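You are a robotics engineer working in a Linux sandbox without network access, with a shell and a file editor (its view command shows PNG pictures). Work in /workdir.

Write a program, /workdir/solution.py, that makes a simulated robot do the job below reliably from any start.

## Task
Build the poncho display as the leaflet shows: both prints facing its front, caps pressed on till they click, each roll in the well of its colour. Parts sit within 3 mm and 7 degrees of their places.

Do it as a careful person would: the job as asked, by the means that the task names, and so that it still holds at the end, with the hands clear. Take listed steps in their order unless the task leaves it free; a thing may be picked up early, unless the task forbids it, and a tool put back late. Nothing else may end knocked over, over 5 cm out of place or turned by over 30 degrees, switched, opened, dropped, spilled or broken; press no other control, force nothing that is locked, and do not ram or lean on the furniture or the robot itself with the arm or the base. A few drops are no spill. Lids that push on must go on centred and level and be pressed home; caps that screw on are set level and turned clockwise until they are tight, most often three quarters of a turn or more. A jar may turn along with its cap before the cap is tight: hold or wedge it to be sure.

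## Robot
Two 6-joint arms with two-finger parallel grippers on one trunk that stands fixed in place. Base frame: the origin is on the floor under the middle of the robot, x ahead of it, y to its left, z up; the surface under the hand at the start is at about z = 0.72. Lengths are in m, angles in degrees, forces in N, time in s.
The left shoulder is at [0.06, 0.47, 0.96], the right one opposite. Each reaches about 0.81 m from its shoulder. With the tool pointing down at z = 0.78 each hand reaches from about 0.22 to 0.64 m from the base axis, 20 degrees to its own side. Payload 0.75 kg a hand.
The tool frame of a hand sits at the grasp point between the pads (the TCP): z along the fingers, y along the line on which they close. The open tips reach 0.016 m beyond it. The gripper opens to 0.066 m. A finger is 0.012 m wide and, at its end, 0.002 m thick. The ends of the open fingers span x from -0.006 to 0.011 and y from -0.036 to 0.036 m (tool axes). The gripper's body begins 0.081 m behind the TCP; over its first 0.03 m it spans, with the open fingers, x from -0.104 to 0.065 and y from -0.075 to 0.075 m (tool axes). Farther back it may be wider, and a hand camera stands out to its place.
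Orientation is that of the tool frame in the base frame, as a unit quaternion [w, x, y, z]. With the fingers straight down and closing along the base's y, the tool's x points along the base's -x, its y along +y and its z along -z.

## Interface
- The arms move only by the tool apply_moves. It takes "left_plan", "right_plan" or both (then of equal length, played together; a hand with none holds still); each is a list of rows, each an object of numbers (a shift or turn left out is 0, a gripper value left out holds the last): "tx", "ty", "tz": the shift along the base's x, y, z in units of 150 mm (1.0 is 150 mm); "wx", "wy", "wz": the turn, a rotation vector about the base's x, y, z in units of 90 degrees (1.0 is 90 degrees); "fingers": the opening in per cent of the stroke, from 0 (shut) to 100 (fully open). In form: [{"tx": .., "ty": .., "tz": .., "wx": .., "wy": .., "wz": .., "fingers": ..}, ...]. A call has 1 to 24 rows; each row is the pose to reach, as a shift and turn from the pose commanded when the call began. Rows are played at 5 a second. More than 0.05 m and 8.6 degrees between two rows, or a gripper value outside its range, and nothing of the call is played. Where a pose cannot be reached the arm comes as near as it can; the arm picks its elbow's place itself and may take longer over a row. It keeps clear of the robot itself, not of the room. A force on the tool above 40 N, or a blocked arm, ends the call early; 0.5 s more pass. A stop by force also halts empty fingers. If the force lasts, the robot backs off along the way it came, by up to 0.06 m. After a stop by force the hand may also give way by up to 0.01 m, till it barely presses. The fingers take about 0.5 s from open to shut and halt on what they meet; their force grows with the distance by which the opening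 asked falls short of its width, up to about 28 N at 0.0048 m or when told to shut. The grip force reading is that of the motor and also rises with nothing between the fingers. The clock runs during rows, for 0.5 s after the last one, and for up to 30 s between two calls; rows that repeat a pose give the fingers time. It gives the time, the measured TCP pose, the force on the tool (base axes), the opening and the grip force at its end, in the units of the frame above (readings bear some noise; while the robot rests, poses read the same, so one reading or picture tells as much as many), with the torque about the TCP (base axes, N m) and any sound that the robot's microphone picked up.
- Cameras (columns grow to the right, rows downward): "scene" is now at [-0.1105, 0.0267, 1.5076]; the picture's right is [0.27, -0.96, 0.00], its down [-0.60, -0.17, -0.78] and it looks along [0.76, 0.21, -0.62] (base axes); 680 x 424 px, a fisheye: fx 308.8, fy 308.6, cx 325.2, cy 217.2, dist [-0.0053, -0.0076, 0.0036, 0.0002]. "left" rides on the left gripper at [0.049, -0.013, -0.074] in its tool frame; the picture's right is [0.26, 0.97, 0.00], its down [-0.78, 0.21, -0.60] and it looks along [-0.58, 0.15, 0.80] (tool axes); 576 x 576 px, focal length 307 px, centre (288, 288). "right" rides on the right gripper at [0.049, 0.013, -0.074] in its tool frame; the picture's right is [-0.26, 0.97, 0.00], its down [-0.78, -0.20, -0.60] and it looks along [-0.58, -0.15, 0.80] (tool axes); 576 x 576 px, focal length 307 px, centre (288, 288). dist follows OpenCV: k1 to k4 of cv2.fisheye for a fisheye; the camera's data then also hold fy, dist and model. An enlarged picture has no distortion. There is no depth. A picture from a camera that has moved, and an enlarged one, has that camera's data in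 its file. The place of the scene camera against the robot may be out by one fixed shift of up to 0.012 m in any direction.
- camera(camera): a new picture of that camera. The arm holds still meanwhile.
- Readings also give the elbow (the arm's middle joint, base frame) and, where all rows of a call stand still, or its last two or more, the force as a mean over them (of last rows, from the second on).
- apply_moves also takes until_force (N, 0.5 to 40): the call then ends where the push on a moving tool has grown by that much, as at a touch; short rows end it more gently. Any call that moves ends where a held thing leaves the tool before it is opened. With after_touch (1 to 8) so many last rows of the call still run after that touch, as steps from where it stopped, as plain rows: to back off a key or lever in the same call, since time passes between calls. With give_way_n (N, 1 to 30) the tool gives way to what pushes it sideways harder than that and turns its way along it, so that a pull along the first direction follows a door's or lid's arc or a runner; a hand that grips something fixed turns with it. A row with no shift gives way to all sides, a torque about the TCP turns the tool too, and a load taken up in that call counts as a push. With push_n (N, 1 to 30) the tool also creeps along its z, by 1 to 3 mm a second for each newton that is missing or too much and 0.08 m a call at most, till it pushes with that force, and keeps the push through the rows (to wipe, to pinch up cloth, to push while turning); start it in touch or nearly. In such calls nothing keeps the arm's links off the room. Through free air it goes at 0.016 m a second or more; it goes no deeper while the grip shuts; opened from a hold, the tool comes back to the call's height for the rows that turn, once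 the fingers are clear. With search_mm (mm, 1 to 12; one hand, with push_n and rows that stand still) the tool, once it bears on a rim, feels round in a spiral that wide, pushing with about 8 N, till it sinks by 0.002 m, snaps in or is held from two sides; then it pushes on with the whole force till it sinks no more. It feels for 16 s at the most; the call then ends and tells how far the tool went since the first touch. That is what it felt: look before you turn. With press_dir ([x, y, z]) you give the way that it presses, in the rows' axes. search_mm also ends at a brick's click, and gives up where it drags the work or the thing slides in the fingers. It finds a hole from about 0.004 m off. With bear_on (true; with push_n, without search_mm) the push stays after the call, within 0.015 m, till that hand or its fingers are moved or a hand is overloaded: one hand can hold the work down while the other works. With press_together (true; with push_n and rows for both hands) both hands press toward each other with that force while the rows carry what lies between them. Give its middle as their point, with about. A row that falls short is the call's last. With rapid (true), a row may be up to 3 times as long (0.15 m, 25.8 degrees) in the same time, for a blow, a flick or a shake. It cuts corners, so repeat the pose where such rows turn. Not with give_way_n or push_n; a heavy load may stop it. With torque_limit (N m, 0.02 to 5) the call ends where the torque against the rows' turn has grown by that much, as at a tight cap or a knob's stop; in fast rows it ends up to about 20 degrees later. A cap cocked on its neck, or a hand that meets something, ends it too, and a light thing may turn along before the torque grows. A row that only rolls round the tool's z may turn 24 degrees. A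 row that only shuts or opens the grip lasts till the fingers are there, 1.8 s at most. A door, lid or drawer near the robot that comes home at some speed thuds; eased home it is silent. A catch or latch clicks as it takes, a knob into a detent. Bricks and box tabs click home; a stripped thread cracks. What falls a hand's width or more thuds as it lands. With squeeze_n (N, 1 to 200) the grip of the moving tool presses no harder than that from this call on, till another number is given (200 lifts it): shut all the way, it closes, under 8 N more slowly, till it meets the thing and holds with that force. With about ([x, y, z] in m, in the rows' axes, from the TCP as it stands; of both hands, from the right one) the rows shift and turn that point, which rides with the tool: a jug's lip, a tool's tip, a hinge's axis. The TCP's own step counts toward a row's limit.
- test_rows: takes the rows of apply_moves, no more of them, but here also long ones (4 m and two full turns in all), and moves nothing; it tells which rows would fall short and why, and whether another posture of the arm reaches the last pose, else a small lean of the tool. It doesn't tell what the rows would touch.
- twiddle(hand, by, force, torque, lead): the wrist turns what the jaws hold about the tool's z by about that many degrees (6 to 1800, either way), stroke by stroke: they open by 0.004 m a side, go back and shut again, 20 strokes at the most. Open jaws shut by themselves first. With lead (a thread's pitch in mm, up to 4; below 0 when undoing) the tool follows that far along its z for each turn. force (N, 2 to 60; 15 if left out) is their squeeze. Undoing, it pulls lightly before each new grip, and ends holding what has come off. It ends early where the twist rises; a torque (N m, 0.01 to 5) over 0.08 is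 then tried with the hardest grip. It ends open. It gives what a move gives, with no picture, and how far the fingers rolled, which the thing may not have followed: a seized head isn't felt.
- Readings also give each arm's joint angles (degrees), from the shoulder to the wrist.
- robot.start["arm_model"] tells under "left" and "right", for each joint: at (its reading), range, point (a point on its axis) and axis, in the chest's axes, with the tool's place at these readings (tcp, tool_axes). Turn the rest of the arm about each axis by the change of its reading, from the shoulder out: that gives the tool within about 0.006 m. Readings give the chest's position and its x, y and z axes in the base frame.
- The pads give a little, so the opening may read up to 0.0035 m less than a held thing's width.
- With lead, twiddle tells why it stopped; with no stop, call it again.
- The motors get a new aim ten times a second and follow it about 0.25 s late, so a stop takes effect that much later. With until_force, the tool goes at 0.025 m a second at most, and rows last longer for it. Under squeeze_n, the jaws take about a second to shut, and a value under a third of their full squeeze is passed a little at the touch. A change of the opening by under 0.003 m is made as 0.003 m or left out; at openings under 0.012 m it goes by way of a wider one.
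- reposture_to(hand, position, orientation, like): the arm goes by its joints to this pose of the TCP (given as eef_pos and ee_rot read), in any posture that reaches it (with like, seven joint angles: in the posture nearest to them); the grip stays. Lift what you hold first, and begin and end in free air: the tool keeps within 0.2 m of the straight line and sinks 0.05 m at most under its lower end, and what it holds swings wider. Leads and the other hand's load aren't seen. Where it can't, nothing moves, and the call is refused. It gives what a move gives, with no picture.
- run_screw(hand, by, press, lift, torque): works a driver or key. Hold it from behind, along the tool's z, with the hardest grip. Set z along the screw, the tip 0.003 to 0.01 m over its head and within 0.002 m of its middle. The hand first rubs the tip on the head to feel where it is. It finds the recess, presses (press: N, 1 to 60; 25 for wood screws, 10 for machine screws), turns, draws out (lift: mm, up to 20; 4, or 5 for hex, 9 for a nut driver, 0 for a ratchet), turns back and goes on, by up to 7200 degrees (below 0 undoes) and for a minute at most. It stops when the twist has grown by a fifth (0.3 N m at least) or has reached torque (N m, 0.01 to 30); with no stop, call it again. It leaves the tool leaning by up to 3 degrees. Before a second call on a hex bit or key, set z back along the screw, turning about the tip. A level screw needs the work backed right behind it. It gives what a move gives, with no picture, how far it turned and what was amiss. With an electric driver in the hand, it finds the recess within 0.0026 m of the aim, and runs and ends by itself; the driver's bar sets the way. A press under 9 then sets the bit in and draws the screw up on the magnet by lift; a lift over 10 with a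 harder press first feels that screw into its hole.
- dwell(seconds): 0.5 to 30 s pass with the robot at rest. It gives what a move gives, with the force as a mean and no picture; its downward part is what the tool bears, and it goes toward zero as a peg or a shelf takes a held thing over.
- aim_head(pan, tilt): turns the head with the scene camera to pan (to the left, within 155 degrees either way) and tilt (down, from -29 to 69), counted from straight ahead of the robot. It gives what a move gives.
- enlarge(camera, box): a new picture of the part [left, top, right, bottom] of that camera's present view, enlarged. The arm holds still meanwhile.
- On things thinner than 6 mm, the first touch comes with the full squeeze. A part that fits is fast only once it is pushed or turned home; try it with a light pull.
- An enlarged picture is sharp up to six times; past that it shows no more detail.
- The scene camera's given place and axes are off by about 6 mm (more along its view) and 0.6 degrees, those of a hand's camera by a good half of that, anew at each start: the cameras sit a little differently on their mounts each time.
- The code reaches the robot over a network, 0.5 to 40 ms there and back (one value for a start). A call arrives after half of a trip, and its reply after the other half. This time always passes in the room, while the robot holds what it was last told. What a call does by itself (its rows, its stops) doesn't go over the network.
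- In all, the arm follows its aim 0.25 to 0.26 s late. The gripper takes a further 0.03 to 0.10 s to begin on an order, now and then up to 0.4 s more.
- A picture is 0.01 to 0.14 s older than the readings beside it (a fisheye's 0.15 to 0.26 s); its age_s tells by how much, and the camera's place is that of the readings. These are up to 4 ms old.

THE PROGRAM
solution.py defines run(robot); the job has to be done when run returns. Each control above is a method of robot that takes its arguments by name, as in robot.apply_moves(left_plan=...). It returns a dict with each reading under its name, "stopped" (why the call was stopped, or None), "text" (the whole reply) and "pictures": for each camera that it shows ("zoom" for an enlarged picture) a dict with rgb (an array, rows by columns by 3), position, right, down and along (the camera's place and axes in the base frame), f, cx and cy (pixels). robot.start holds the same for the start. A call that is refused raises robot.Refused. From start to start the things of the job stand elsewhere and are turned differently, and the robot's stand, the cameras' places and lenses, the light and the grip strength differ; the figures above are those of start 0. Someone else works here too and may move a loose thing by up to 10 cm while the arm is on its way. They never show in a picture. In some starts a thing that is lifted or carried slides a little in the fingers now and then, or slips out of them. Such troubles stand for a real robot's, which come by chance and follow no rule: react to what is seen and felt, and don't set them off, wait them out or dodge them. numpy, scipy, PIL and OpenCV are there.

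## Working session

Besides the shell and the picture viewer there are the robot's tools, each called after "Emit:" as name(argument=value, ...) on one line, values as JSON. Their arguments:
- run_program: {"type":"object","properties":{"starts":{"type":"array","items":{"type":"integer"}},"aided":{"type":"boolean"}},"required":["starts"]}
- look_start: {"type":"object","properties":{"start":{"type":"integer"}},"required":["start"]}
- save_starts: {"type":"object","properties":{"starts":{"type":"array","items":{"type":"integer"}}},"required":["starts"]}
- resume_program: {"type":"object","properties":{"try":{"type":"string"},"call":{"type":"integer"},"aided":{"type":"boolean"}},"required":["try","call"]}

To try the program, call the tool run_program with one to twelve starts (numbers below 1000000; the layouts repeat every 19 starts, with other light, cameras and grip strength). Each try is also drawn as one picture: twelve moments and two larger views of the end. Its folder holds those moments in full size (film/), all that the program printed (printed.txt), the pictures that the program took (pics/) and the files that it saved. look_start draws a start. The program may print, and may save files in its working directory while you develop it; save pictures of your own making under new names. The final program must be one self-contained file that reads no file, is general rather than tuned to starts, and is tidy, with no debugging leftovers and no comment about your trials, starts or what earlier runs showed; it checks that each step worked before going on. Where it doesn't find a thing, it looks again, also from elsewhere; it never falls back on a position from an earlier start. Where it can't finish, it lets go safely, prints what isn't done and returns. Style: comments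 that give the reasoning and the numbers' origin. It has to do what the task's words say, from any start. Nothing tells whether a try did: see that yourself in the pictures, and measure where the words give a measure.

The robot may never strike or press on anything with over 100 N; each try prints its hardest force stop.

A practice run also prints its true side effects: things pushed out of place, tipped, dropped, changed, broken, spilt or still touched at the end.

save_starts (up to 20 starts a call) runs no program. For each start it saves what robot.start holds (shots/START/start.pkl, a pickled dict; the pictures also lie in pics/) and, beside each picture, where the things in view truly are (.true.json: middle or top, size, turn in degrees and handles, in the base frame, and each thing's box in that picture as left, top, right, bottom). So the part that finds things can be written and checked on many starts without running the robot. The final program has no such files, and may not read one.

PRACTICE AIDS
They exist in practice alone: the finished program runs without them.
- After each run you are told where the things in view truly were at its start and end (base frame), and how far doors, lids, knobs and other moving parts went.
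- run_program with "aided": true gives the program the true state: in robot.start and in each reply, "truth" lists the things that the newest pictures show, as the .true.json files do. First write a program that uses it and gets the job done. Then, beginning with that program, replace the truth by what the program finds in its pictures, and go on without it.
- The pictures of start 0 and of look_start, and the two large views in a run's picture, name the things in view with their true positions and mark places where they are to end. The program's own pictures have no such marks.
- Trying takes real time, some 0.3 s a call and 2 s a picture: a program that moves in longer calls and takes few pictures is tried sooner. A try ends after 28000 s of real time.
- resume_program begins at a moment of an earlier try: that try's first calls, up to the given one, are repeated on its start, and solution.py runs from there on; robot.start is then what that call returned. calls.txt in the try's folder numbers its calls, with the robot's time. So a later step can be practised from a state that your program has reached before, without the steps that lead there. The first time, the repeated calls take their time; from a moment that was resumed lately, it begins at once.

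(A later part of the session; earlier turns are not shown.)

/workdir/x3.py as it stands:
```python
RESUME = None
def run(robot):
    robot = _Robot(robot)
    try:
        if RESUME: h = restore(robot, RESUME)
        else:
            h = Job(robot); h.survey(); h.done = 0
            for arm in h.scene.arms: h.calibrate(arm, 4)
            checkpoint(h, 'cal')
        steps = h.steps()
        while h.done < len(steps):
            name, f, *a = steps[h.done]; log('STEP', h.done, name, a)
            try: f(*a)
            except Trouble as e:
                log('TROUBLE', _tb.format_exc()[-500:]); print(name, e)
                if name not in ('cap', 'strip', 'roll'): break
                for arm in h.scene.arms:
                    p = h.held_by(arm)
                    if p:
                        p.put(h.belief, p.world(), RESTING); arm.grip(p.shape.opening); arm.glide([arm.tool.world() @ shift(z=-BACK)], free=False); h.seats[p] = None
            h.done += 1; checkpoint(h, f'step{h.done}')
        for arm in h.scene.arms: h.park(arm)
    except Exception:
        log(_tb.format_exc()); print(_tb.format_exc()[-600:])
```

```bash
cd /workdir; ls -l --time-style=full-iso runs/013_start2/ | awk '{print $7,$9}' | sort | sed -n '3p;$p'; for s in 5 2; do echo == $s; grep -E 'STEP|LEG|CAP|LEFT|text|TROUBLE|HEIGHT|CHECKPOINT step1[34]' runs/013_start$s/dev.txt | sed 's/0.0s cpu//' | cut -c1-140; done
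```

```text
00:00:00.000000000 film.png
15:51:01.392351648 film
== 5
[ 40    76s] STEP 0 plinth within reach []
[ 40    76s] STEP 1 post [0]
[ 40    76s] LEG post cost 4.3 right rest [x-0 z70 lean49 head-90] -> [x0 z70 lean49 head90] 0.5s cpu
[ 56   100s] LEG post cost 0.2 left home [x-0 z70 lean49 head90] 0.1s cpu
[ 72   139s] HEIGHT_OVER post -8.8 rel [ 1.1  2.8 -8.8  0.1 -0.1  0. ] 
[ 73   141s] HEIGHT_OVER post 2.1 rel [ 1.5  2.6  1.9  0.5 -0.3 -0.3] 
[ 73   141s] HEIGHT_OVER post 2.1 rel [ 1.5  2.6  1.9  0.5 -0.3 -0.3] 
[ 77   144s] LEFT post [ 0.4  0.7  1.  -0.7  0.1 -0.3]
[ 77   144s] STEP 2 post [1]
[ 77   144s] LEG post cost 0.3 right home [x0 z90 lean25 head-90] 0.1s cpu
[ 93   181s] HEIGHT_OVER post -9.0 rel [-0.5  3.  -9.2  0.4  0.3  0.1] 
[ 94   183s] HEIGHT_OVER post 1.5 rel [ 0.4  0.1  1.5  0.  -0.   0.2] 
[ 94   183s] HEIGHT_OVER post 1.5 rel [ 0.4  0.1  1.5  0.  -0.   0.2] 
[ 98   187s] LEFT post [-0.3 -0.1 -0.3  0.1  0.2  0.2]
[ 98   187s] STEP 3 sign []
[ 98   187s] LEG sign cost 2.2 right home [x67 z120 lean44 head-180 rolled] 0.2s cpu
[116   222s] HEIGHT_OVER sign -6.4 rel [ -6.4  -2.1 -14.7  -0.9   3.5   0.3] 
[117   227s] HEIGHT_OVER sign -5.1 rel [ 1.  -1.  -5.5 -0.4 -0.1 -0.1] 
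[117   227s] HEIGHT_OVER sign -5.1 rel [ 1.  -1.  -5.5 -0.4 -0.1 -0.1] 
[121   230s] LEFT sign [-0.  -2.  -0.3 -0.6  0.3 -0.2]
[121   230s] STEP 4 cap [0]
[121   230s] LEG cap cost 6.3 right rest [x-0 z20 lean10 head-90] -> [x1 z20 lean10 head0] 0.4s cpu
[139   264s] LEG cap cost 1.4 left home [x-0 z21 lean20 head-60] 0.1s cpu
[156   295s] CAP hover [ 0.5 -1.5 -1.1  0.   0.3 -0.4]
[157   297s] CAP down [ 1.9 -1.3  7.9 -0.3 -1.  -0.2]
[157   297s] HEIGHT_OVER cap 8.2 rel [ 1.9 -1.3  7.9 -0.3 -1.  -0.2] 
[159   300s] CAP hover [-1.7 -0.2  0.3 -0.1  0.3 -0.2]
[160   302s] CAP down [ 4.   1.4  8.2 -0.5 -1.2  0.4]
[160   302s] HEIGHT_OVER cap 8.5 rel [ 4.   1.4  8.2 -0.5 -1.2  0.4] 
[165   306s] CAP hover [-1.8  0.2 -0.4  0.1  0.3 -0.1]
[166   308s] CAP down [ 3.7  1.6  7.8 -0.1 -1.1  0.3]
[166   308s] HEIGHT_OVER cap 8.1 rel [ 3.7  1.6  7.8 -0.1 -1.1  0.3] 
[168   311s] CAP hover [-0.3  0.1 -0.1  0.  -0.2 -0.1]
[169   313s] CAP down [ 4.4  0.3  8.1 -0.2 -1.4  0.4]
[169   313s] HEIGHT_OVER cap 8.5 rel [ 4.4  0.3  8.1 -0.2 -1.4  0.4] 
[174   317s] CAP hover [-0.5 -0.2  0.7  0.1  0.2  0.3]
[175   319s] CAP down [ 4.   0.2  7.7 -0.2 -1.1  0.2]
[175   319s] HEIGHT_OVER cap 8.0 rel [ 4.   0.2  7.7 -0.2 -1.1  0.2] 
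[177   322s] CAP hover [ 0.4  0.2  3.1  0.1 -0.1 -0.1]
[178   324s] CAP down [ 3.5 -0.2  7.9 -0.2 -1.3  0.3]
[178   324s] HEIGHT_OVER cap 8.3 rel [ 3.5 -0.2  7.9 -0.2 -1.3  0.3] 
[183   329s] CAP hover [-0.6 -0.4  0.   0.2  0.3  0.1]
[184   330s] CAP down [ 3.3 -0.9  8.  -0.1 -0.8  0.3]
[184   330s] HEIGHT_OVER cap 8.3 rel [ 3.3 -0.9  8.  -0.1 -0.8  0.3] 
[186   333s] CAP hover [-0.2  0.6 -0.6  0.  -0.   0.2]
[187   335s] CAP down [ 3.4  1.3  8.3 -0.2 -1.   0.4]
[187   335s] HEIGHT_OVER cap 8.5 rel [ 3.4  1.3  8.3 -0.2 -1.   0.4] 
[188   336s] CAP force 6 [ 2.4  4.3  5.8  1.6 -1.2 -0.4] [7.1, -4.5, 20.6] 0.0293
[189   338s] CAP force 11 [ 1.   6.6  5.1  2.1 -1.  -0.6] [3.7, -2.0, 25.6] 0.0291
[190   339s] CAP force 16 [-14.3  18.8 -38.4   4.9   4.4  -1.3] [0.2, -0.5, 2.6] 0.0285
[191   340s] CAP force 21 [-15.9  24.3 -39.5   6.3   4.8  -1.3] [-1.2, 0.4, 2.3] 0.0285
[192   342s] CAP force 26 [-19.1  30.4 -48.7   8.3   5.8  -2.4] [1.3, -0.8, 4.0] 0.0285
[193   343s] CAP force 31 [-24.5  35.4 -59.3  10.    7.4  -2.6] [1.5, 0.3, 3.9] 0.0285
[194   345s] TROUBLE Traceback (most recent call last):
[195   346s]    text: apply_moves ['heard: thud'] None
[196   348s] STEP 5 cap [1]
[196   348s] LEG cap cost 0.6 right home [x-1 z20 lean10 head165] 0.2s cpu
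[201   359s] TROUBLE ile "solution.py", line 1539, in take
[201   359s] STEP 6 strip []
[201   359s] LEG strip cost 1.6 right home [x27 z33 leannan head177] 0.1s cpu
[217   387s] HEIGHT_OVER strip -1.0 rel [ 3.4  0.6 -5.2 -0.2 -2.4 -0.2] 
[217   387s] HEIGHT_OVER strip -1.0 rel [ 3.4  0.6 -5.2 -0.2 -2.4 -0.2] 
[225   401s] HEIGHT_OVER strip -5.7 rel [ 1.  -0.4 -6.8  0.1 -0.6 -0.4] 
[226   403s] HEIGHT_OVER strip -0.5 rel [-0.4  0.2 -0.7 -0.1  0.1 -0.3] 
[226   403s] HEIGHT_OVER strip -0.5 rel [-0.4  0.2 -0.7 -0.1  0.1 -0.3] 
[230   407s] LEFT strip [-0.3  0.2 -0.8  0.5  0.1 -0. ]
[230   407s] STEP 7 plinth within reach []
[230   407s] STEP 8 roll [5]
[230   407s] LEG purple roll cost 1.9 left home [x0 z87 lean64 head-105] 0.3s cpu
[245   439s] TROUBLE e 1844, in fit_into_plinth
[247   442s] STEP 9 roll [4]
[247   442s] LEG blue roll cost 4.5 left home [x0 z87 lean40 head-135] 0.4s cpu
[262   478s] HEIGHT_OVER blue roll -9.7 rel [ 1.9  1.2 -9.9  0.2 -0.5 -0.2] 
[263   480s] HEIGHT_OVER blue roll 2.0 rel [-1.  -0.8  1.9 -0.1  0.3 -0.1] 
[263   480s] HEIGHT_OVER blue roll 2.0 rel [-1.  -0.8  1.9 -0.1  0.3 -0.1] 
[267   483s] LEFT blue roll [-1.  -1.   1.1  0.2  0.1  0.1]
[267   483s] STEP 10 roll [3]
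[267   483s] LEG green roll cost 1.1 left home [x-0 z87 lean28 head45] 0.4s cpu
[281   513s] HEIGHT_OVER green roll -9.2 rel [-1.4 -0.8 -9.3 -0.3  0.1 -0.3] 
[282   515s] HEIGHT_OVER green roll 1.8 rel [ 0.   1.8  1.7  0.2 -0.  -0.1] 
[282   515s] HEIGHT_OVER green roll 1.8 rel [ 0.   1.8  1.7  0.2 -0.  -0.1] 
[286   518s] LEFT green roll [ 0.2  0.8  1.3 -0.2 -0.1  0.1]
[286   518s] STEP 11 roll [2]
[286   518s] LEG yellow roll cost 1.1 left home [x-0 z87 lean28 head15] 0.3s cpu
[300   544s] HEIGHT_OVER yellow roll -9.0 rel [-0.  -1.  -9.   0.   0.1 -0.3] 
[301   546s] HEIGHT_OVER yellow roll 1.6 rel [ 2.3  0.8  1.5  0.2 -0.5 -0.1] 
[301   546s] HEIGHT_OVER yellow roll 1.6 rel [ 2.3  0.8  1.5  0.2 -0.5 -0.1] 
[305   549s] LEFT yellow roll [ 1.1  0.4  1.6 -0.2  0.  -0. ]
[305   549s] STEP 12 roll [1]
[305   549s] LEG orange roll cost 1.5 left home [x-0 z87 lean15 head-120] 0.3s cpu
[319   576s] HEIGHT_OVER orange roll -9.8 rel [ 0.2  1.4 -9.8  0.2 -0.  -0.1] 
[320   578s] HEIGHT_OVER orange roll 2.0 rel [-1.3 -2.   1.9 -0.2  0.2 -0.2] 
[320   578s] HEIGHT_OVER orange roll 2.0 rel [-1.3 -2.   1.9 -0.2  0.2 -0.2] 
[324   581s] LEFT orange roll [-0.6 -1.   1.8  0.3 -0.1  0.1]
[324   581s] CHECKPOINT step13 cpu 79
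[324   581s] STEP 13 roll [0]
[324   581s] LEG red roll cost 1.4 left home [x-0 z75 lean15 head30] 0.3s cpu
[337   605s] HEIGHT_OVER red roll -8.3 rel [-0.1 -1.2 -8.3 -0.1  0.1 -0. ] 
[338   607s] HEIGHT_OVER red roll 2.1 rel [ 0.9  0.1  2.  -0.1 -0.3  0.1] 
[338   607s] HEIGHT_OVER red roll 2.1 rel [ 0.9  0.1  2.  -0.1 -0.3  0.1] 
[342   610s] LEFT red roll [ 0.9  0.2  1.6 -0.2  0.3  0. ]
[342   610s] CHECKPOINT step14 cpu 81
== 2
[ 42    80s] STEP 0 plinth within reach []
[ 95   143s] STEP 1 post [1]
[ 95   143s] LEG post cost 0.9 right home [x-0 z145 lean60 head180] 0.1s cpu
[111   182s] HEIGHT_OVER post -16.0 rel [  4.3   3.1 -16.2  -0.3  -0.4  -0.4] 
[112   183s] HEIGHT_OVER post -0.2 rel [ 1.4  3.1 -0.3  0.2  0.3 -0.4] 
[112   183s] HEIGHT_OVER post -0.2 rel [ 1.4  3.1 -0.3  0.2  0.3 -0.4] 
[116   187s] LEFT post [-0.4  0.4 -0.5 -0.   0.  -0.1]
[116   187s] STEP 2 post [0]
[116   187s] LEG post cost 0.4 right home [x0 z90 lean25 head-90] 0.1s cpu
[131   222s] HEIGHT_OVER post -7.6 rel [ 1.1  0.9 -7.6 -0.  -0.   0.2] 
[132   223s] HEIGHT_OVER post 1.2 rel [ 1.  -0.5  1.2 -0.1 -0.   0.5] 
[132   223s] HEIGHT_OVER post 1.2 rel [ 1.  -0.5  1.2 -0.1 -0.   0.5] 
[136   226s] LEFT post [-0.1  0.2 -0.7  1.  -0.2 -2.8]
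[136   226s] STEP 3 sign []
[136   226s] LEG sign cost 0.8 right home [x-23 z120 lean22 head-0] 0.2s cpu
[153   259s] HEIGHT_OVER sign -12.2 rel [ -2.2  -1.2 -13.1  -0.    0.4  -0.1] 
[154   264s] HEIGHT_OVER sign 0.2 rel [ 0.7 -0.4  0.2  0.  -0.  -0.1] 
[154   264s] HEIGHT_OVER sign 0.2 rel [ 0.7 -0.4  0.2  0.  -0.  -0.1] 
[158   268s] LEFT sign [ 1.  -0.2  0.7 -0.   0.   0.3]
[158   268s] STEP 4 cap [1]
[158   268s] LEG cap cost 5.3 right home [x1 z22 lean40 head105] 0.5s cpu
[173   293s] CAP hover [ 0.6 -1.   1.6 -0.1 -0.   0.2]
[174   295s] CAP down [-0.7  3.7 10.6  1.5  0.   0.1]
[174   295s] HEIGHT_OVER cap 11.0 rel [-0.7  3.7 10.6  1.5  0.   0.1] 
[176   298s] CAP hover [-0.6  1.9  1.3  0.3  0.   0.1]
[177   300s] CAP down [-0.4  2.7 10.3  1.3  0.3  0.1]
[177   300s] HEIGHT_OVER cap 10.7 rel [-0.4  2.7 10.3  1.3  0.3  0.1] 
[182   306s] CAP hover [ 0.  -0.7 -6.3 -0.5  0.1  0.1]
[183   307s] CAP down [-0.3  0.7  2.5  0.1  0.2 -0. ]
[183   307s] HEIGHT_OVER cap 2.6 rel [-0.3  0.7  2.5  0.1  0.2 -0. ] 
[184   308s] CAP force 6 [ 0.3 -0.7  2.3  0.  -0.6  0.4] [3.0, 5.3, 9.4] 0.0301
[185   310s]    text: apply_moves ['heard: snap'] None
[185   310s] CAP force 11 [ 2.1 -1.3 -0.3 -0.2 -1.2  0.3] [2.8, 5.1, 23.9] 0.0301
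[186   312s] CAP force 16 [  5.4 -14.3 -42.5  -5.3  -2.8   1.5] [-0.5, 0.4, 13.5] 0.0227
[187   313s] CAP force 21 [  5.1 -15.9 -42.5  -5.6  -3.7   1.8] [3.9, 6.6, 10.3] 0.0227
[188   314s] CAP force 26 [  6.6 -21.  -50.9  -7.3  -4.3   1.9] [-2.1, -1.7, 15.3] 0.0218
[189   316s] CAP force 31 [  2.8 -29.6 -66.3  -9.1  -6.7   5.1] [7.4, 12.4, 18.6] 0.0148
[190   317s] TROUBLE Traceback (most recent call last):
[192   320s] STEP 5 cap [0]
[192   320s] LEG cap cost 0.5 right home [x-1 z20 lean10 head165] 0.2s cpu
[209   353s] CAP hover [-0.9  0.   1.7 -0.1 -0.  -0.3]
[210   355s] CAP down [ 0.7 -2.4 10.3 -1.  -0.4  0.1]
[210   355s] HEIGHT_OVER cap 10.6 rel [ 0.7 -2.4 10.3 -1.  -0.4  0.1] 
[212   358s] CAP hover [ 0.3 -0.2  0.4  0.1  0.  -0.1]
[213   359s] CAP down [ 0.6 -0.3  2.7 -0.3 -0.  -0. ]
[213   359s] HEIGHT_OVER cap 2.8 rel [ 0.6 -0.3  2.7 -0.3 -0.  -0. ] 
[214   361s]    text: apply_moves ['heard: snap'] None
[214   361s] CAP force 6 [ 1.3 -0.5  1.2 -0.1 -0.7 -0.1] [1.4, 1.3, 18.2] 0.0293
[215   362s] CAP force 11 [ 1.3  0.8  1.   0.2 -0.6 -0.3] [4.1, 3.1, 23.4] 0.0293
[216   363s] CAP force 16 [ 2.1  1.7 -3.3  0.5 -0.9 -0.5] [3.7, 1.8, 26.5] 0.0295
[217   365s] CAP force 21 [ 2.1  2.4 -6.7  1.2 -1.1 -0.4] [-2.7, -6.1, 24.9] 0.029
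[218   366s] CAP force 26 [ 1.7  2.8 -6.8  1.3 -1.3 -1.1] [8.3, 6.3, 22.6] 0.029
[219   367s] CAP force 31 [  4.    7.9 -14.5   2.8  -1.7  -1. ] [3.5, 1.4, 22.7] 0.0277
[220   369s] TROUBLE Traceback (most recent call last):
[222   373s] STEP 6 strip []
[222   373s] LEG strip cost 7.2 right shift [x-0 z33 lean0 head178] -> [x-27 z33 lean44 head-0 rolled] 0.5s cpu
[242   408s] LEG strip cost 1.6 right home [x-26 z33 lean44 head-0 rolled] 0.1s cpu
[251   429s] HEIGHT_OVER strip -8.7 rel [-1.  -0.  -9.6  0.6 -0.5  0. ] 
[252   431s] HEIGHT_OVER strip 0.2 rel [-0.3 -0.5  0.1  0.3 -0.  -0.2] 
[252   431s] HEIGHT_OVER strip 0.2 rel [-0.3 -0.5  0.1  0.3 -0.  -0.2] 
[256   435s] LEFT strip [-0.5  0.3 -0.1  1.  -0.1 -0.1]
[256   435s] STEP 7 plinth within reach []
[256   435s] STEP 8 roll [0]
[256   435s] LEG red roll cost 4.2 left rest [x0 z62 lean0 head-1] -> [x0 z87 lean15 head0] 1.0s cpu
[273   464s] LEG red roll cost 0.1 right home [x0 z75 lean28 head120] 0.4s cpu
[287   497s] HEIGHT_OVER red roll -6.9 rel [-1.3 -0.9 -6.9 -0.   0.2 -0.1] 
[288   498s] HEIGHT_OVER red roll 2.3 rel [ 0.3  0.3  2.2  0.1 -0.1 -0.4] 
[288   498s] HEIGHT_OVER red roll 2.3 rel [ 0.3  0.3  2.2  0.1 -0.1 -0.4] 
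[292   502s] LEFT red roll [ 0.8 -0.1  1.8 -0.5 -0.3 -0. ]
[292   502s] STEP 9 roll [1]
[292   502s] LEG orange roll cost 8.0 left rest [x0 z62 leannan head-1] -> [x0 z87 lean15 head0 rolled] 0.7s cpu
[302   522s]    text: apply_moves ['stopped in row 1 (left hand): the held thing left the tool; the commanded pose is now the measured one']
[302   522s] TROUBLE ile "solution.py", line 1620, in bring
[304   526s] STEP 10 roll [2]
[304   526s] LEG yellow roll cost 5.0 left home [x0 z87 lean64 head15] 0.3s cpu
[318   557s] HEIGHT_OVER yellow roll -13.9 rel [ -0.9   0.5 -14.6  -1.7  -1.1  -0.2] 
[319   558s] HEIGHT_OVER yellow roll 5.4 rel [ 2.1  1.9  5.  -0.6 -0.9 -0.4] 
[320   563s] HEIGHT_OVER yellow roll 2.6 rel [ 2.3  2.3  2.2 -0.5 -1.  -0.7] 
[321   568s] HEIGHT_OVER yellow roll 2.6 rel [-0.   2.4  2.2 -0.3 -1.  -0.6] 
[325   571s] LEFT yellow roll [ 0.9  0.9  1.8 -0.2  0.6  0.1]
[325   571s] STEP 11 roll [3]
[325   571s] LEG green roll cost 1.3 left home [x-0 z75 lean40 head45] 0.3s cpu
[340   608s] HEIGHT_OVER green roll -2.0 rel [-0.9  1.8 -2.6 -0.  -1.7 -0.3] 
[341   610s] HEIGHT_OVER green roll 4.9 rel [-0.5  5.2  4.6  0.4 -0.8 -0.2] 
[342   614s] HEIGHT_OVER green roll 3.0 rel [-1.7  3.4  2.5  0.3 -1.4 -0. ] 
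[343   619s] HEIGHT_OVER green roll 1.9 rel [-1.9  1.4  1.6  0.2 -1.  -0.2] 
[347   622s] LEFT green roll [-0.6  0.4  2.1  0.  -0.1  0. ]
[347   622s] STEP 12 roll [4]
[347   622s] LEG blue roll cost 1.5 left home [x-0 z75 lean52 head-105] 0.3s cpu
[361   651s] HEIGHT_OVER blue roll -0.5 rel [10.  -4.5 -1.  -1.3 -0.8 -0.1] 
[361   651s] HEIGHT_OVER blue roll -0.5 rel [10.  -4.5 -1.  -1.3 -0.8 -0.1] 
[366   660s] HEIGHT_OVER blue roll -10.6 rel [  2.2  -1.9 -11.2   0.2   1.6   0.4] 
[367   662s] HEIGHT_OVER blue roll 1.6 rel [ 2.  -2.3  1.3 -0.4  0.7 -0.1] 
[367   662s] HEIGHT_OVER blue roll 1.6 rel [ 2.  -2.3  1.3 -0.4  0.7 -0.1] 
[371   666s] LEFT blue roll [ 1.4 -0.6  1.1  0.7  0.1  0.1]
[371   666s] CHECKPOINT step13 cpu 87
[371   666s] STEP 13 roll [5]
[371   666s] LEG purple roll cost 0.9 left home [x0 z87 lean40 head30] 0.3s cpu
[386   700s] HEIGHT_OVER purple roll -1.0 rel [-1.3  5.8 -1.3 -0.1 -0.8  0.7] 
[386   700s] HEIGHT_OVER purple roll -1.0 rel [-1.3  5.8 -1.3 -0.1 -0.8  0.7] 
[391   710s] HEIGHT_OVER purple roll -0.8 rel [-1.4  6.  -1.1 -0.1 -0.9  0.9] 
[391   710s] HEIGHT_OVER purple roll -0.8 rel [-1.4  6.  -1.1 -0.1 -0.9  0.9] 
[396   719s] HEIGHT_OVER purple roll -0.7 rel [ 3.2  8.5 -1.3  1.4 -1.  -1.1] 
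[396   719s] HEIGHT_OVER purple roll -0.7 rel [ 3.2  8.5 -1.3  1.4 -1.  -1.1] 
[401   728s] HEIGHT_OVER purple roll -1.0 rel [ 0.9  7.4 -1.6  1.6 -1.  -0.7] 
[401   728s] HEIGHT_OVER purple roll -1.0 rel [ 0.9  7.4 -1.6  1.6 -1.  -0.7] 
[406   738s] HEIGHT_OVER purple roll -0.8 rel [-2.7  7.3 -1.3  1.6 -0.5 -0.5] 
[406   738s] HEIGHT_OVER purple roll -0.8 rel [-2.7  7.3 -1.3  1.6 -0.5 -0.5] 
[411   748s] HEIGHT_OVER purple roll -17.5 rel [  1.8   0.7 -17.8  -0.1  -0.8  -1.1] 
[412   749s] HEIGHT_OVER purple roll 1.9 rel [ 1.   1.4  1.7  0.2 -0.7 -0.6] 
[412   749s] HEIGHT_OVER purple roll 1.9 rel [ 1.   1.4  1.7  0.2 -0.7 -0.6] 
[416   752s] LEFT purple roll [ 0.1 -0.8  1.3 -0.1  0.1  0. ]
[416   752s] CHECKPOINT step14 cpu 92
```

```bash
cd /workdir; ls; wc -l src/*.py dev.py x3.py; cat build.sh
```

```text
__pycache__
a1.py
a2.py
a5.py
a6.py
build.sh
cal.pkl
col.py
dev.py
devlib.py
e1.py
e2.py
e3.py
e4.py
e5.py
explib.py
fake.py
kin.py
mont.py
pics
rect.py
rep.py
runs
shots
solution.py
src
start0
t1.py
t2.py
t3.py
t4.py
t5.py
t6.py
use.sh
vis0.py
x1.py
x2.py
x3.py
   267 src/a_geometry.py
   141 src/b_shapes.py
   241 src/c_vision.py
   111 src/d_belief.py
   165 src/e_arm.py
   179 src/f_scene.py
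   326 src/g_plan.py
   243 src/h_handling.py
   134 src/i_fitting.py
    81 src/j_job.py
    75 dev.py
    24 x3.py
  1987 total
#!/bin/sh
# build.sh            -> final program;   build.sh X.py -> with dev hooks and experiment X.py
cd /workdir
if [ -z "$1" ]; then cat src/*.py > solution.py; else cat src/*.py dev.py "$1" > solution.py; fi
python3 -m py_compile solution.py && wc -l solution.py
```

```bash
cd /workdir; cat src/a_geometry.py src/b_shapes.py
```

```text
"""Builds the poncho display in the leaflet's order: posts, sign, caps, strip, rolls.

The arms are soft and their readings are degrees off, while the fits have half a millimetre of
play. So one Kalman filter holds the errors of the arms and cameras together with the poses of
all parts, and is fed by matching the parts' edges in the pictures. A planner picks hand and
grip for each part, and sets a part down for a new grip where no single grip will do.

Lengths are in metres. Poses are 4 x 4 matrices; a small change of pose is a twist, a shift
followed by a rotation vector. Angles are in radians, but for the turn_* helpers and leans.
"""
import itertools
from dataclasses import dataclass, field

import cv2
import numpy as np
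from scipy.sparse.csgraph import dijkstra
from scipy.spatial import ConvexHull
from scipy.spatial.transform import Rotation

MM = 0.001
DEG = np.pi / 180


class Trouble(Exception):
    """A step did not work out; the text says what was seen or felt."""


# ---------------------------------------------------------------------------------- poses

def spin(vector):
    vector = np.asarray(vector, float)
    return Rotation.from_rotvec(vector.reshape(-1, 3)).as_matrix().reshape(vector.shape + (3,))


def pose(rotation, place):
    rotation, place = np.asarray(rotation, float), np.asarray(place, float)
    result = np.zeros(np.broadcast_shapes(rotation.shape[:-2], place.shape[:-1]) + (4, 4))
    result[..., :3, :3], result[..., :3, 3], result[..., 3, 3] = rotation, place, 1
    return result


def shift(x=0.0, y=0.0, z=0.0):
    return pose(np.eye(3), np.stack(np.broadcast_arrays(x, y, z), -1))


def turn(axis, degrees):
    return pose(spin(np.multiply.outer(np.radians(degrees), axis)), np.zeros(3))


def turn_x(degrees):
    return turn((1, 0, 0), degrees)


def turn_y(degrees):
    return turn((0, 1, 0), degrees)


def turn_z(degrees):
    return turn((0, 0, 1), degrees)


def inverse(frame):
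    back = np.swapaxes(frame[..., :3, :3], -1, -2)
    return pose(back, -(back @ frame[..., :3, 3:])[..., 0])


def carry(frame, points):
    """The points, given in a frame (or in each of a stack of frames), in that frame's parent."""
    return points @ np.swapaxes(frame[..., :3, :3], -1, -2) + frame[..., None, :3, 3]


def twist(change):
    return pose(spin(change[..., 3:]), change[..., :3])


def untwist(frame):
    turns = Rotation.from_matrix(frame[..., :3, :3].reshape(-1, 3, 3)).as_rotvec()
    return np.concatenate([frame[..., :3, 3], turns.reshape(frame.shape[:-2] + (3,))], -1)


def adjoint(frame):
    """Takes a twist given in a frame to that frame's parent."""
    rotation, result = frame[:3, :3], np.zeros((6, 6))
    result[:3, :3] = result[3:, 3:] = rotation
    result[:3, 3:] = np.cross(frame[:3, 3], rotation.T).T
    return result


def wrench(point, force):
    return np.r_[force, np.cross(point, force)]


def apart(first, second):
    """Distance and angle between two poses."""
    change = untwist(inverse(first) @ second)
    return np.linalg.norm(change[..., :3], axis=-1), np.linalg.norm(change[..., 3:], axis=-1)


def between(first, second, shares):
    """Poses on the straight way from one pose to another."""
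    return first @ twist(np.multiply.outer(shares, untwist(inverse(first) @ second)))


def yaw_of(frame):
    return np.degrees(np.arctan2(frame[1, 0], frame[0, 0]))


def tilt_of(frame):
    return np.degrees(np.arccos(np.clip(frame[2, 2], -1, 1)))


def wrapped(degrees, period=360):
    return (degrees + period / 2) % period - period / 2


def unit(vectors):
    return vectors / (np.linalg.norm(vectors, axis=-1, keepdims=True) + 1e-12)


def spread(shifts, turns):
    """Covariance of a pose from standard deviations in millimetres and degrees."""
    return np.diag(np.r_[np.ones(3) * shifts * MM, np.ones(3) * turns * DEG] ** 2)


# --------------------------------------------------------------------------------- solids

@dataclass
class Solid:
    """A convex body, for telling what hides what and what would touch what."""
    corners: np.ndarray
    planes: np.ndarray

    @classmethod
    def around(cls, points):
        points = np.array(points, float)
        hull = ConvexHull(points)
        return cls(points[hull.vertices], np.unique(hull.equations.round(6), axis=0))

    def at(self, frame):
        return Solid(carry(frame, self.corners), self.planes @ inverse(frame))

    def gap(self, points):
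        """Distance of points from the body; near its edges a little less than the truth."""
        return (self.planes[:, :3] @ points.T + self.planes[:, 3:]).max(0)

    def hides(self, eye, points, grown):
        """Which of the points the body, grown by a margin, hides from an eye."""
        start = self.planes[:, :3] @ eye + self.planes[:, 3] - grown
        rate = self.planes[:, :3] @ (points - eye).T
        share = -start[:, None] / np.where(np.abs(rate) < 1e-12, 1e-12, rate)
        enters = np.where(rate < 0, share, 0).max(0)
        leaves = np.where(rate < 0, 1, share).min(0)
        return np.maximum(enters, 0) < np.minimum(leaves, 1)

    def skin(self, step):
        """Points on the surface, about a step apart, with all corners among them."""
        points = []
        for a, b, c in self.corners[ConvexHull(self.corners).simplices]:
            count = int(max(np.linalg.norm([a - b, b - c, c - a], axis=1)) / step * 2) + 1
            points += [a + (b - a) * i / count + (c - a) * j / count
                       for i in range(count + 1) for j in range(count + 1 - i)]
        points = np.array(points)
        on_faces = (np.abs(self.planes[:, :3] @ points.T + self.planes[:, 3:]) < 1e-5).sum(0)
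        points = np.vstack([self.corners, points[np.argsort(-on_faces, kind='stable')]])
        kept, free = [], np.ones(len(points), bool)
        for index, point in enumerate(points):
            if free[index] or index < len(self.corners):
                kept.append(point)
                free &= np.linalg.norm(points - point, axis=1) > 0.8 * step
        return np.array(kept)


def block(xs, ys, zs):
    return Solid.around(list(itertools.product(xs, ys, zs)))


def round_solid(outline, sides=12):
    """A body of revolution about z from (radius, height) pairs."""
    angles = np.arange(sides) * 2 * np.pi / sides
    return Solid.around([(r * np.cos(a), r * np.sin(a), z) for r, z in outline for a in angles])


def both(value):
    return -value, value


# ------------------------------------------------------------------------------- the arms

# Link lengths and joint ranges as robot.start["arm_model"] gives them; its third joint is fixed.
SIDE = {'left': 1, 'right': -1}
UPPER_ARM = np.array([0.05955, 0.0, 0.3])
FOREARM, HAND = 0.3, 0.19974
LOWEST = np.radians([-175, -104, 2, -175, 0, -175])
HIGHEST = np.radians([175, 70, 178, 175, 126, 175])


def shoulder(hand):
    return np.array([0.06, 0.47 * SIDE[hand], 0.96])


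def links(hand, joints):
    """The frame after each of the six joints; the last one is the tool's."""
    q, sign = np.degrees(np.moveaxis(joints, -1, 0)), -SIDE[hand]
    steps = [shift(*shoulder(hand)) @ turn_z(sign * q[0]), turn_y(q[1]),
             shift(*UPPER_ARM) @ turn_y(q[2]), turn_z(sign * q[3]),
             shift(z=FOREARM) @ turn_y(q[4]), turn_z(sign * q[5]) @ shift(z=HAND)]
    return list(itertools.accumulate(steps, np.matmul))


def tool_at(hand, joints):
    return links(hand, joints)[-1]


def jacobian(hand, joints):
    """The twist of the tool, in the base frame, for a turn of each joint."""
    frames, sign = links(hand, joints), -SIDE[hand]
    axes = [sign * f[:3, 2] if k in (0, 3, 5) else f[:3, 1] for k, f in enumerate(frames)]
    return np.array([np.r_[np.cross(f[:3, 3], axis), axis] for f, axis in zip(frames, axes)]).T


def joints_for(hand, tool):
    """The joints for a tool pose (elbow up, wrist bent forward) and the shoulder-to-wrist span."""
    wrist = tool[..., :3, 3] - HAND * tool[..., :3, 2] - shoulder(hand)
    span, upper = np.linalg.norm(wrist, axis=-1), np.linalg.norm(UPPER_ARM)
    crank = np.arctan2(UPPER_ARM[0], UPPER_ARM[2])
    bend = np.arccos(np.clip((span ** 2 - upper ** 2 - FOREARM ** 2) / (2 * upper * FOREARM), -1, 1))
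    swing = np.arctan2(wrist[..., 1], wrist[..., 0])
    lift = (np.arctan2(np.hypot(wrist[..., 0], wrist[..., 1]), wrist[..., 2]) - crank
            - np.arctan2(FOREARM * np.sin(bend), upper + FOREARM * np.cos(bend)))
    rest = inverse(turn_z(swing / DEG) @ turn_y((lift + bend + crank) / DEG)) @ tool
    sign = -SIDE[hand]
    return np.stack([sign * swing, lift, bend + crank,
                     sign * np.arctan2(rest[..., 1, 2], rest[..., 0, 2]),
                     np.arccos(np.clip(rest[..., 2, 2], -1, 1)),
                     sign * np.arctan2(rest[..., 2, 1], -rest[..., 2, 0])], -1), span


def attitude(heading, lean, rolled=False):
    """The tool leaning from straight down toward a heading, its jaws level.

    The hand camera is on the lower side, or on the upper one if the tool is rolled over."""
    return turn_z(heading) @ turn_y(180 - np.asarray(lean)) @ turn_z(180 * np.asarray(rolled))


# The gripper in the tool frame: the task's figures, and the rest as the scene camera shows it.
STROKE, TIP = 0.066, 0.016
FINGER = Solid.around([(x, y, z) for xs, thick, z in (((-0.006, 0.011), 0.003, TIP),
                                                      ((-0.020, 0.030), 0.033, -0.055),
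                                                      ((-0.020, 0.030), 0.036, -0.081))
                       for x in xs for y in (0, thick)])
MIRROR = np.diag([1.0, -1.0, 1.0, 1.0])
HOUSING = [
    Solid.around([(x, y, z) for z in (-0.081, -0.105) for wide, long in ((0.02, 0.075), (0.032, 0.04))
                  for x in both(wide) for y in both(long)]),
    block((0.030, 0.068), both(0.026), (-0.066, -0.100)),
    block((-0.104, -0.030), both(0.023), (-0.081, -0.135)),
    block(both(0.035), both(0.04), (-0.105, -0.23)),
]
UPPER_SOLID = block((-0.035, 0.095), both(0.04), (-0.03, 0.33))
FORE_SOLID = block(both(0.032), both(0.036), (0.0, 0.31))
# The robot's own platform, and the turrets that the arms stand on.
TRUNK = [block((-0.4, 0.184), both(0.62), (0.5, 0.833))] + [
    block((-0.04, 0.15), (0.37 * side, 0.57 * side), (0.8, 1.0)) for side in SIDE.values()]


def fingers(opening):
    return [FINGER.at(side @ shift(y=opening / 2)) for side in (np.eye(4), MIRROR)]


# ------------------------------------------------------------------------------ the parts

# All sizes are measured on the parts. The board's top is the floor that everything stands on.
BOARD_TOP, TABLE_TOP, PLINTH_HIGH = 0.729, 0.720, 0.040
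# In the plinth's frame: origin in the middle of its top, x along it, the front toward -y.
SOCKETS = [(x, 0.050, -0.020) for x in both(0.140)]
WELLS = [(0.05 * k - 0.125, -0.012, -0.022) for k in range(6)]
SLOT = (0.0, -0.058, -0.012)
# In a post's frame: origin in the middle of its foot, the groove toward +x.
POST_HIGH, GROOVE_FLOOR, PEG_X, PEG_HIGH = 0.158, 0.020, -0.0025, 0.009

# Hue, its tolerance, and the ranges of saturation and brightness with the board's grey as 1.
COLOURS = {
    'grey': (0, 400, (-1, 0.17), (0.62, 1.45)),
    'teal': (174, 16, (0.28, 0.75), (0.25, 2.0)),
    'cream': (0, 400, (-1, 0.26), (1.05, 9)),
    'wood': (37, 14, (0.15, 0.52), (0.8, 9)),
    'ochre': (39, 6, (0.5, 0.92), (0.25, 1.9)),
    'red': (0, 13, (0.45, 2), (0.5, 9)),
    'orange': (26, 8, (0.5, 2), (0.7, 9)),
    'yellow': (51, 8, (0.45, 2), (0.8, 9)),
    'green': (127, 22, (0.35, 2), (0.4, 9)),
    'blue': (220, 16, (0.4, 2), (0.4, 9)),
    'purple': (272, 22, (0.35, 2), (0.4, 9)),
}
ROLL_COLOURS = ['red', 'orange', 'yellow', 'green', 'blue', 'purple']


def line(*corners, step=0.003):
    """Samples along a chain of straight edges, as rows of point and direction."""
    rows = []
    for start, end in itertools.pairwise(np.array(corners, float)):
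        length = np.linalg.norm(end - start)
        count = max(2, int(length / step))
        # The last millimetres are left out: at a corner the next edge blurs this one.
        shares = 0.5 + ((np.arange(count) + 0.5) / count - 0.5) * max(0.5, 1 - 0.003 / length)
        rows.append(np.c_[start + np.outer(shares, end - start), np.tile(unit(end - start), (count, 1))])
    return np.vstack(rows)


def rectangle(x, y, z, long, wide, step=0.003):
    return line(*[(x + a * long / 2, y + b * wide / 2, z)
                  for a, b in ((-1, -1), (1, -1), (1, 1), (-1, 1), (-1, -1))], step=step)


def box_edges(long, wide, low, high, step=0.003):
    return np.vstack([rectangle(0, 0, z, long, wide, step) for z in (low, high)] + [
        line((x, y, low), (x, y, high), step=step) for x in both(long / 2) for y in both(wide / 2)])


def circle(x, y, z, radius, count=36):
    a = np.arange(count) * 2 * np.pi / count
    return np.c_[x + radius * np.cos(a), y + radius * np.sin(a), 0 * a + z, -np.sin(a), np.cos(a), 0 * a]


def lattice(xs, ys, zs):
    return np.array(list(itertools.product(xs, ys, zs)), float)


@dataclass(eq=False)
class Shape:
    """One kind of part, with its origin in the middle of its foot and z up."""
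    solids: list
    creases: np.ndarray             # sharp edges
    coloured: np.ndarray            # points that show the part's colour from any side
    outline: tuple = ()             # (radius, height) along a round part's wall
    width: float = 0.0              # between the jaws
    opening: float = 0.0            # of the jaws on the way to and from it
    high: float = 0.0
    stand: list = field(default_factory=list)   # what holds it on the board
    sure: float = 0.5               # the share of its edges that a picture has to show

    def edges(self, eye):
        """The creases, and the contour that a round wall shows to an eye in the part's frame."""
        if not self.outline:
            return self.creases
        wall = line(*[(r, 0, z) for r, z in self.outline], step=0.002)
        r, z, out, up = wall[:, 0], wall[:, 2], wall[:, 5], -wall[:, 3]
        cosine = (r - up * (eye[2] - z) / np.maximum(out, 1e-6)) / max(np.hypot(*eye[:2]), 1e-6)
        rows = [self.creases]
        for side in (-1, 1):
            a = np.arctan2(eye[1], eye[0]) + side * np.arccos(np.clip(cosine, -1, 1))
            points = np.c_[r * np.cos(a), r * np.sin(a), z]
            normals = np.c_[out * np.cos(a), out * np.sin(a), up]
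            rows.append(np.c_[points, unit(np.cross(normals, points - eye))][np.abs(cosine) < 0.97])
        return np.vstack(rows)


def plate(long, high, feet, colour_heights):
    """A 5 mm plate along x with its print toward -y, between two pairs of blocks."""
    return Shape([block(both(long / 2), both(0.0025), (0, high))], box_edges(long, 0.005, 0, high),
                 lattice(np.linspace(-0.45, 0.45, 13) * long, [0], colour_heights),
                 width=0.005, opening=0.026, high=high,
                 stand=[block((x - 0.009, x + 0.009), both(0.02), (0, 0.018)) for x in both(feet)])


def post_edges():
    half, lip, flare, back = 0.011, 0.00315, 0.006, 0.003
    rows = [rectangle(0, 0, 0, 0.022, 0.022), circle(PEG_X, 0, POST_HIGH + PEG_HIGH, 0.0028, 10),
            line(*[(x, y, POST_HIGH) for x, y in ((half, flare), (half, half), (-half, half), (-half, -half),
                                                  (half, -half), (half, -flare))], step=0.002),
            line((back, -half, POST_HIGH), (back, half, POST_HIGH), step=0.002)]
    rows += [line((x, y, 0), (x, y, POST_HIGH), step=0.005) for x in both(half) for y in both(half)]
    for side in (-1, 1):
        rows += [line((half, side * lip, GROOVE_FLOOR), (half, side * lip, POST_HIGH - 0.007), step=0.005),
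                 line((half, side * lip, POST_HIGH - 0.007), (half, side * flare, POST_HIGH),
                      (back, side * flare, POST_HIGH), step=0.002)]
    return np.vstack(rows)


BOARD = Shape([block(both(0.42), both(0.17), (-0.009, 0))], rectangle(0, 0, 0, 0.84, 0.34, 0.008),
              lattice(np.linspace(-0.4, 0.4, 11), np.linspace(-0.15, 0.15, 5), [0]))
PLINTH = Shape(
    [block(both(0.165), both(0.072), (-0.028, 0))],
    np.vstack([box_edges(0.330, 0.144, -0.028, 0, 0.006), rectangle(*SLOT[:2], 0, 0.202, 0.0058, 0.005)]
              + [circle(x, y, 0, 0.0244, 28) for x, y, _ in WELLS]
              + [rectangle(x, y, 0, 0.0228, 0.0228, 0.002) for x, y, _ in SOCKETS]),
    lattice(np.linspace(-0.155, 0.155, 12), (-0.045, 0.025, 0.067), [0]),
    sure=0.75)      # a shift by one well leaves two thirds of its edges in place
SIGN = plate(0.272, 0.136, 0.085, (0.025, 0.045, 0.128))
STRIP = plate(0.200, 0.040, 0.070, (0.010, 0.031))
POST = Shape([block(both(0.011), both(0.011), (0, POST_HIGH)),
              round_solid([(0.004, POST_HIGH), (0.003, POST_HIGH + PEG_HIGH)], 8).at(shift(PEG_X))],
             post_edges(), lattice(both(0.007), both(0.007), np.linspace(0.03, 0.155, 8)),
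             width=0.022, opening=0.046, high=POST_HIGH + PEG_HIGH,
             stand=[block(both(0.019), both(0.019), (0, 0.018))])
CAP = Shape([round_solid([(0.015, 0), (0.015, 0.012)]), round_solid([(0.011, 0.012), (0.001, 0.034)], 8)],
            np.vstack([circle(0, 0, 0, 0.015), circle(0, 0, 0.0118, 0.015)]),
            np.vstack([circle(0, 0, 0.006, 0.011, 10)[:, :3], lattice([0], [0], (0.008, 0.015, 0.022))]),
            outline=((0.015, 0), (0.015, 0.012), (0.0073, 0.022), (0.0038, 0.027), (0.0012, 0.034)),
            width=0.030, opening=0.054, high=0.034)
# A roll's top is rounded off; the label's two borders are its only sharp edges.
ROLL_OUTLINE = [(0.019, 0)] + [(0.0145 + 0.0045 * np.cos(a), 0.0905 + 0.0045 * np.sin(a))
                               for a in np.radians(np.arange(0, 91, 9))]
ROLL = Shape([round_solid(ROLL_OUTLINE[:2] + ROLL_OUTLINE[-1:])],
             np.vstack([circle(0, 0, z, 0.019) for z in (0.040, 0.070)]),
             np.vstack([circle(0, 0, z, 0.012, 8)[:, :3] for z in (0.018, 0.085, 0.092)]),
             outline=ROLL_OUTLINE, width=0.038, opening=0.058, high=0.095,
             stand=[round_solid([(0.026, 0), (0.026, 0.010)])])
```

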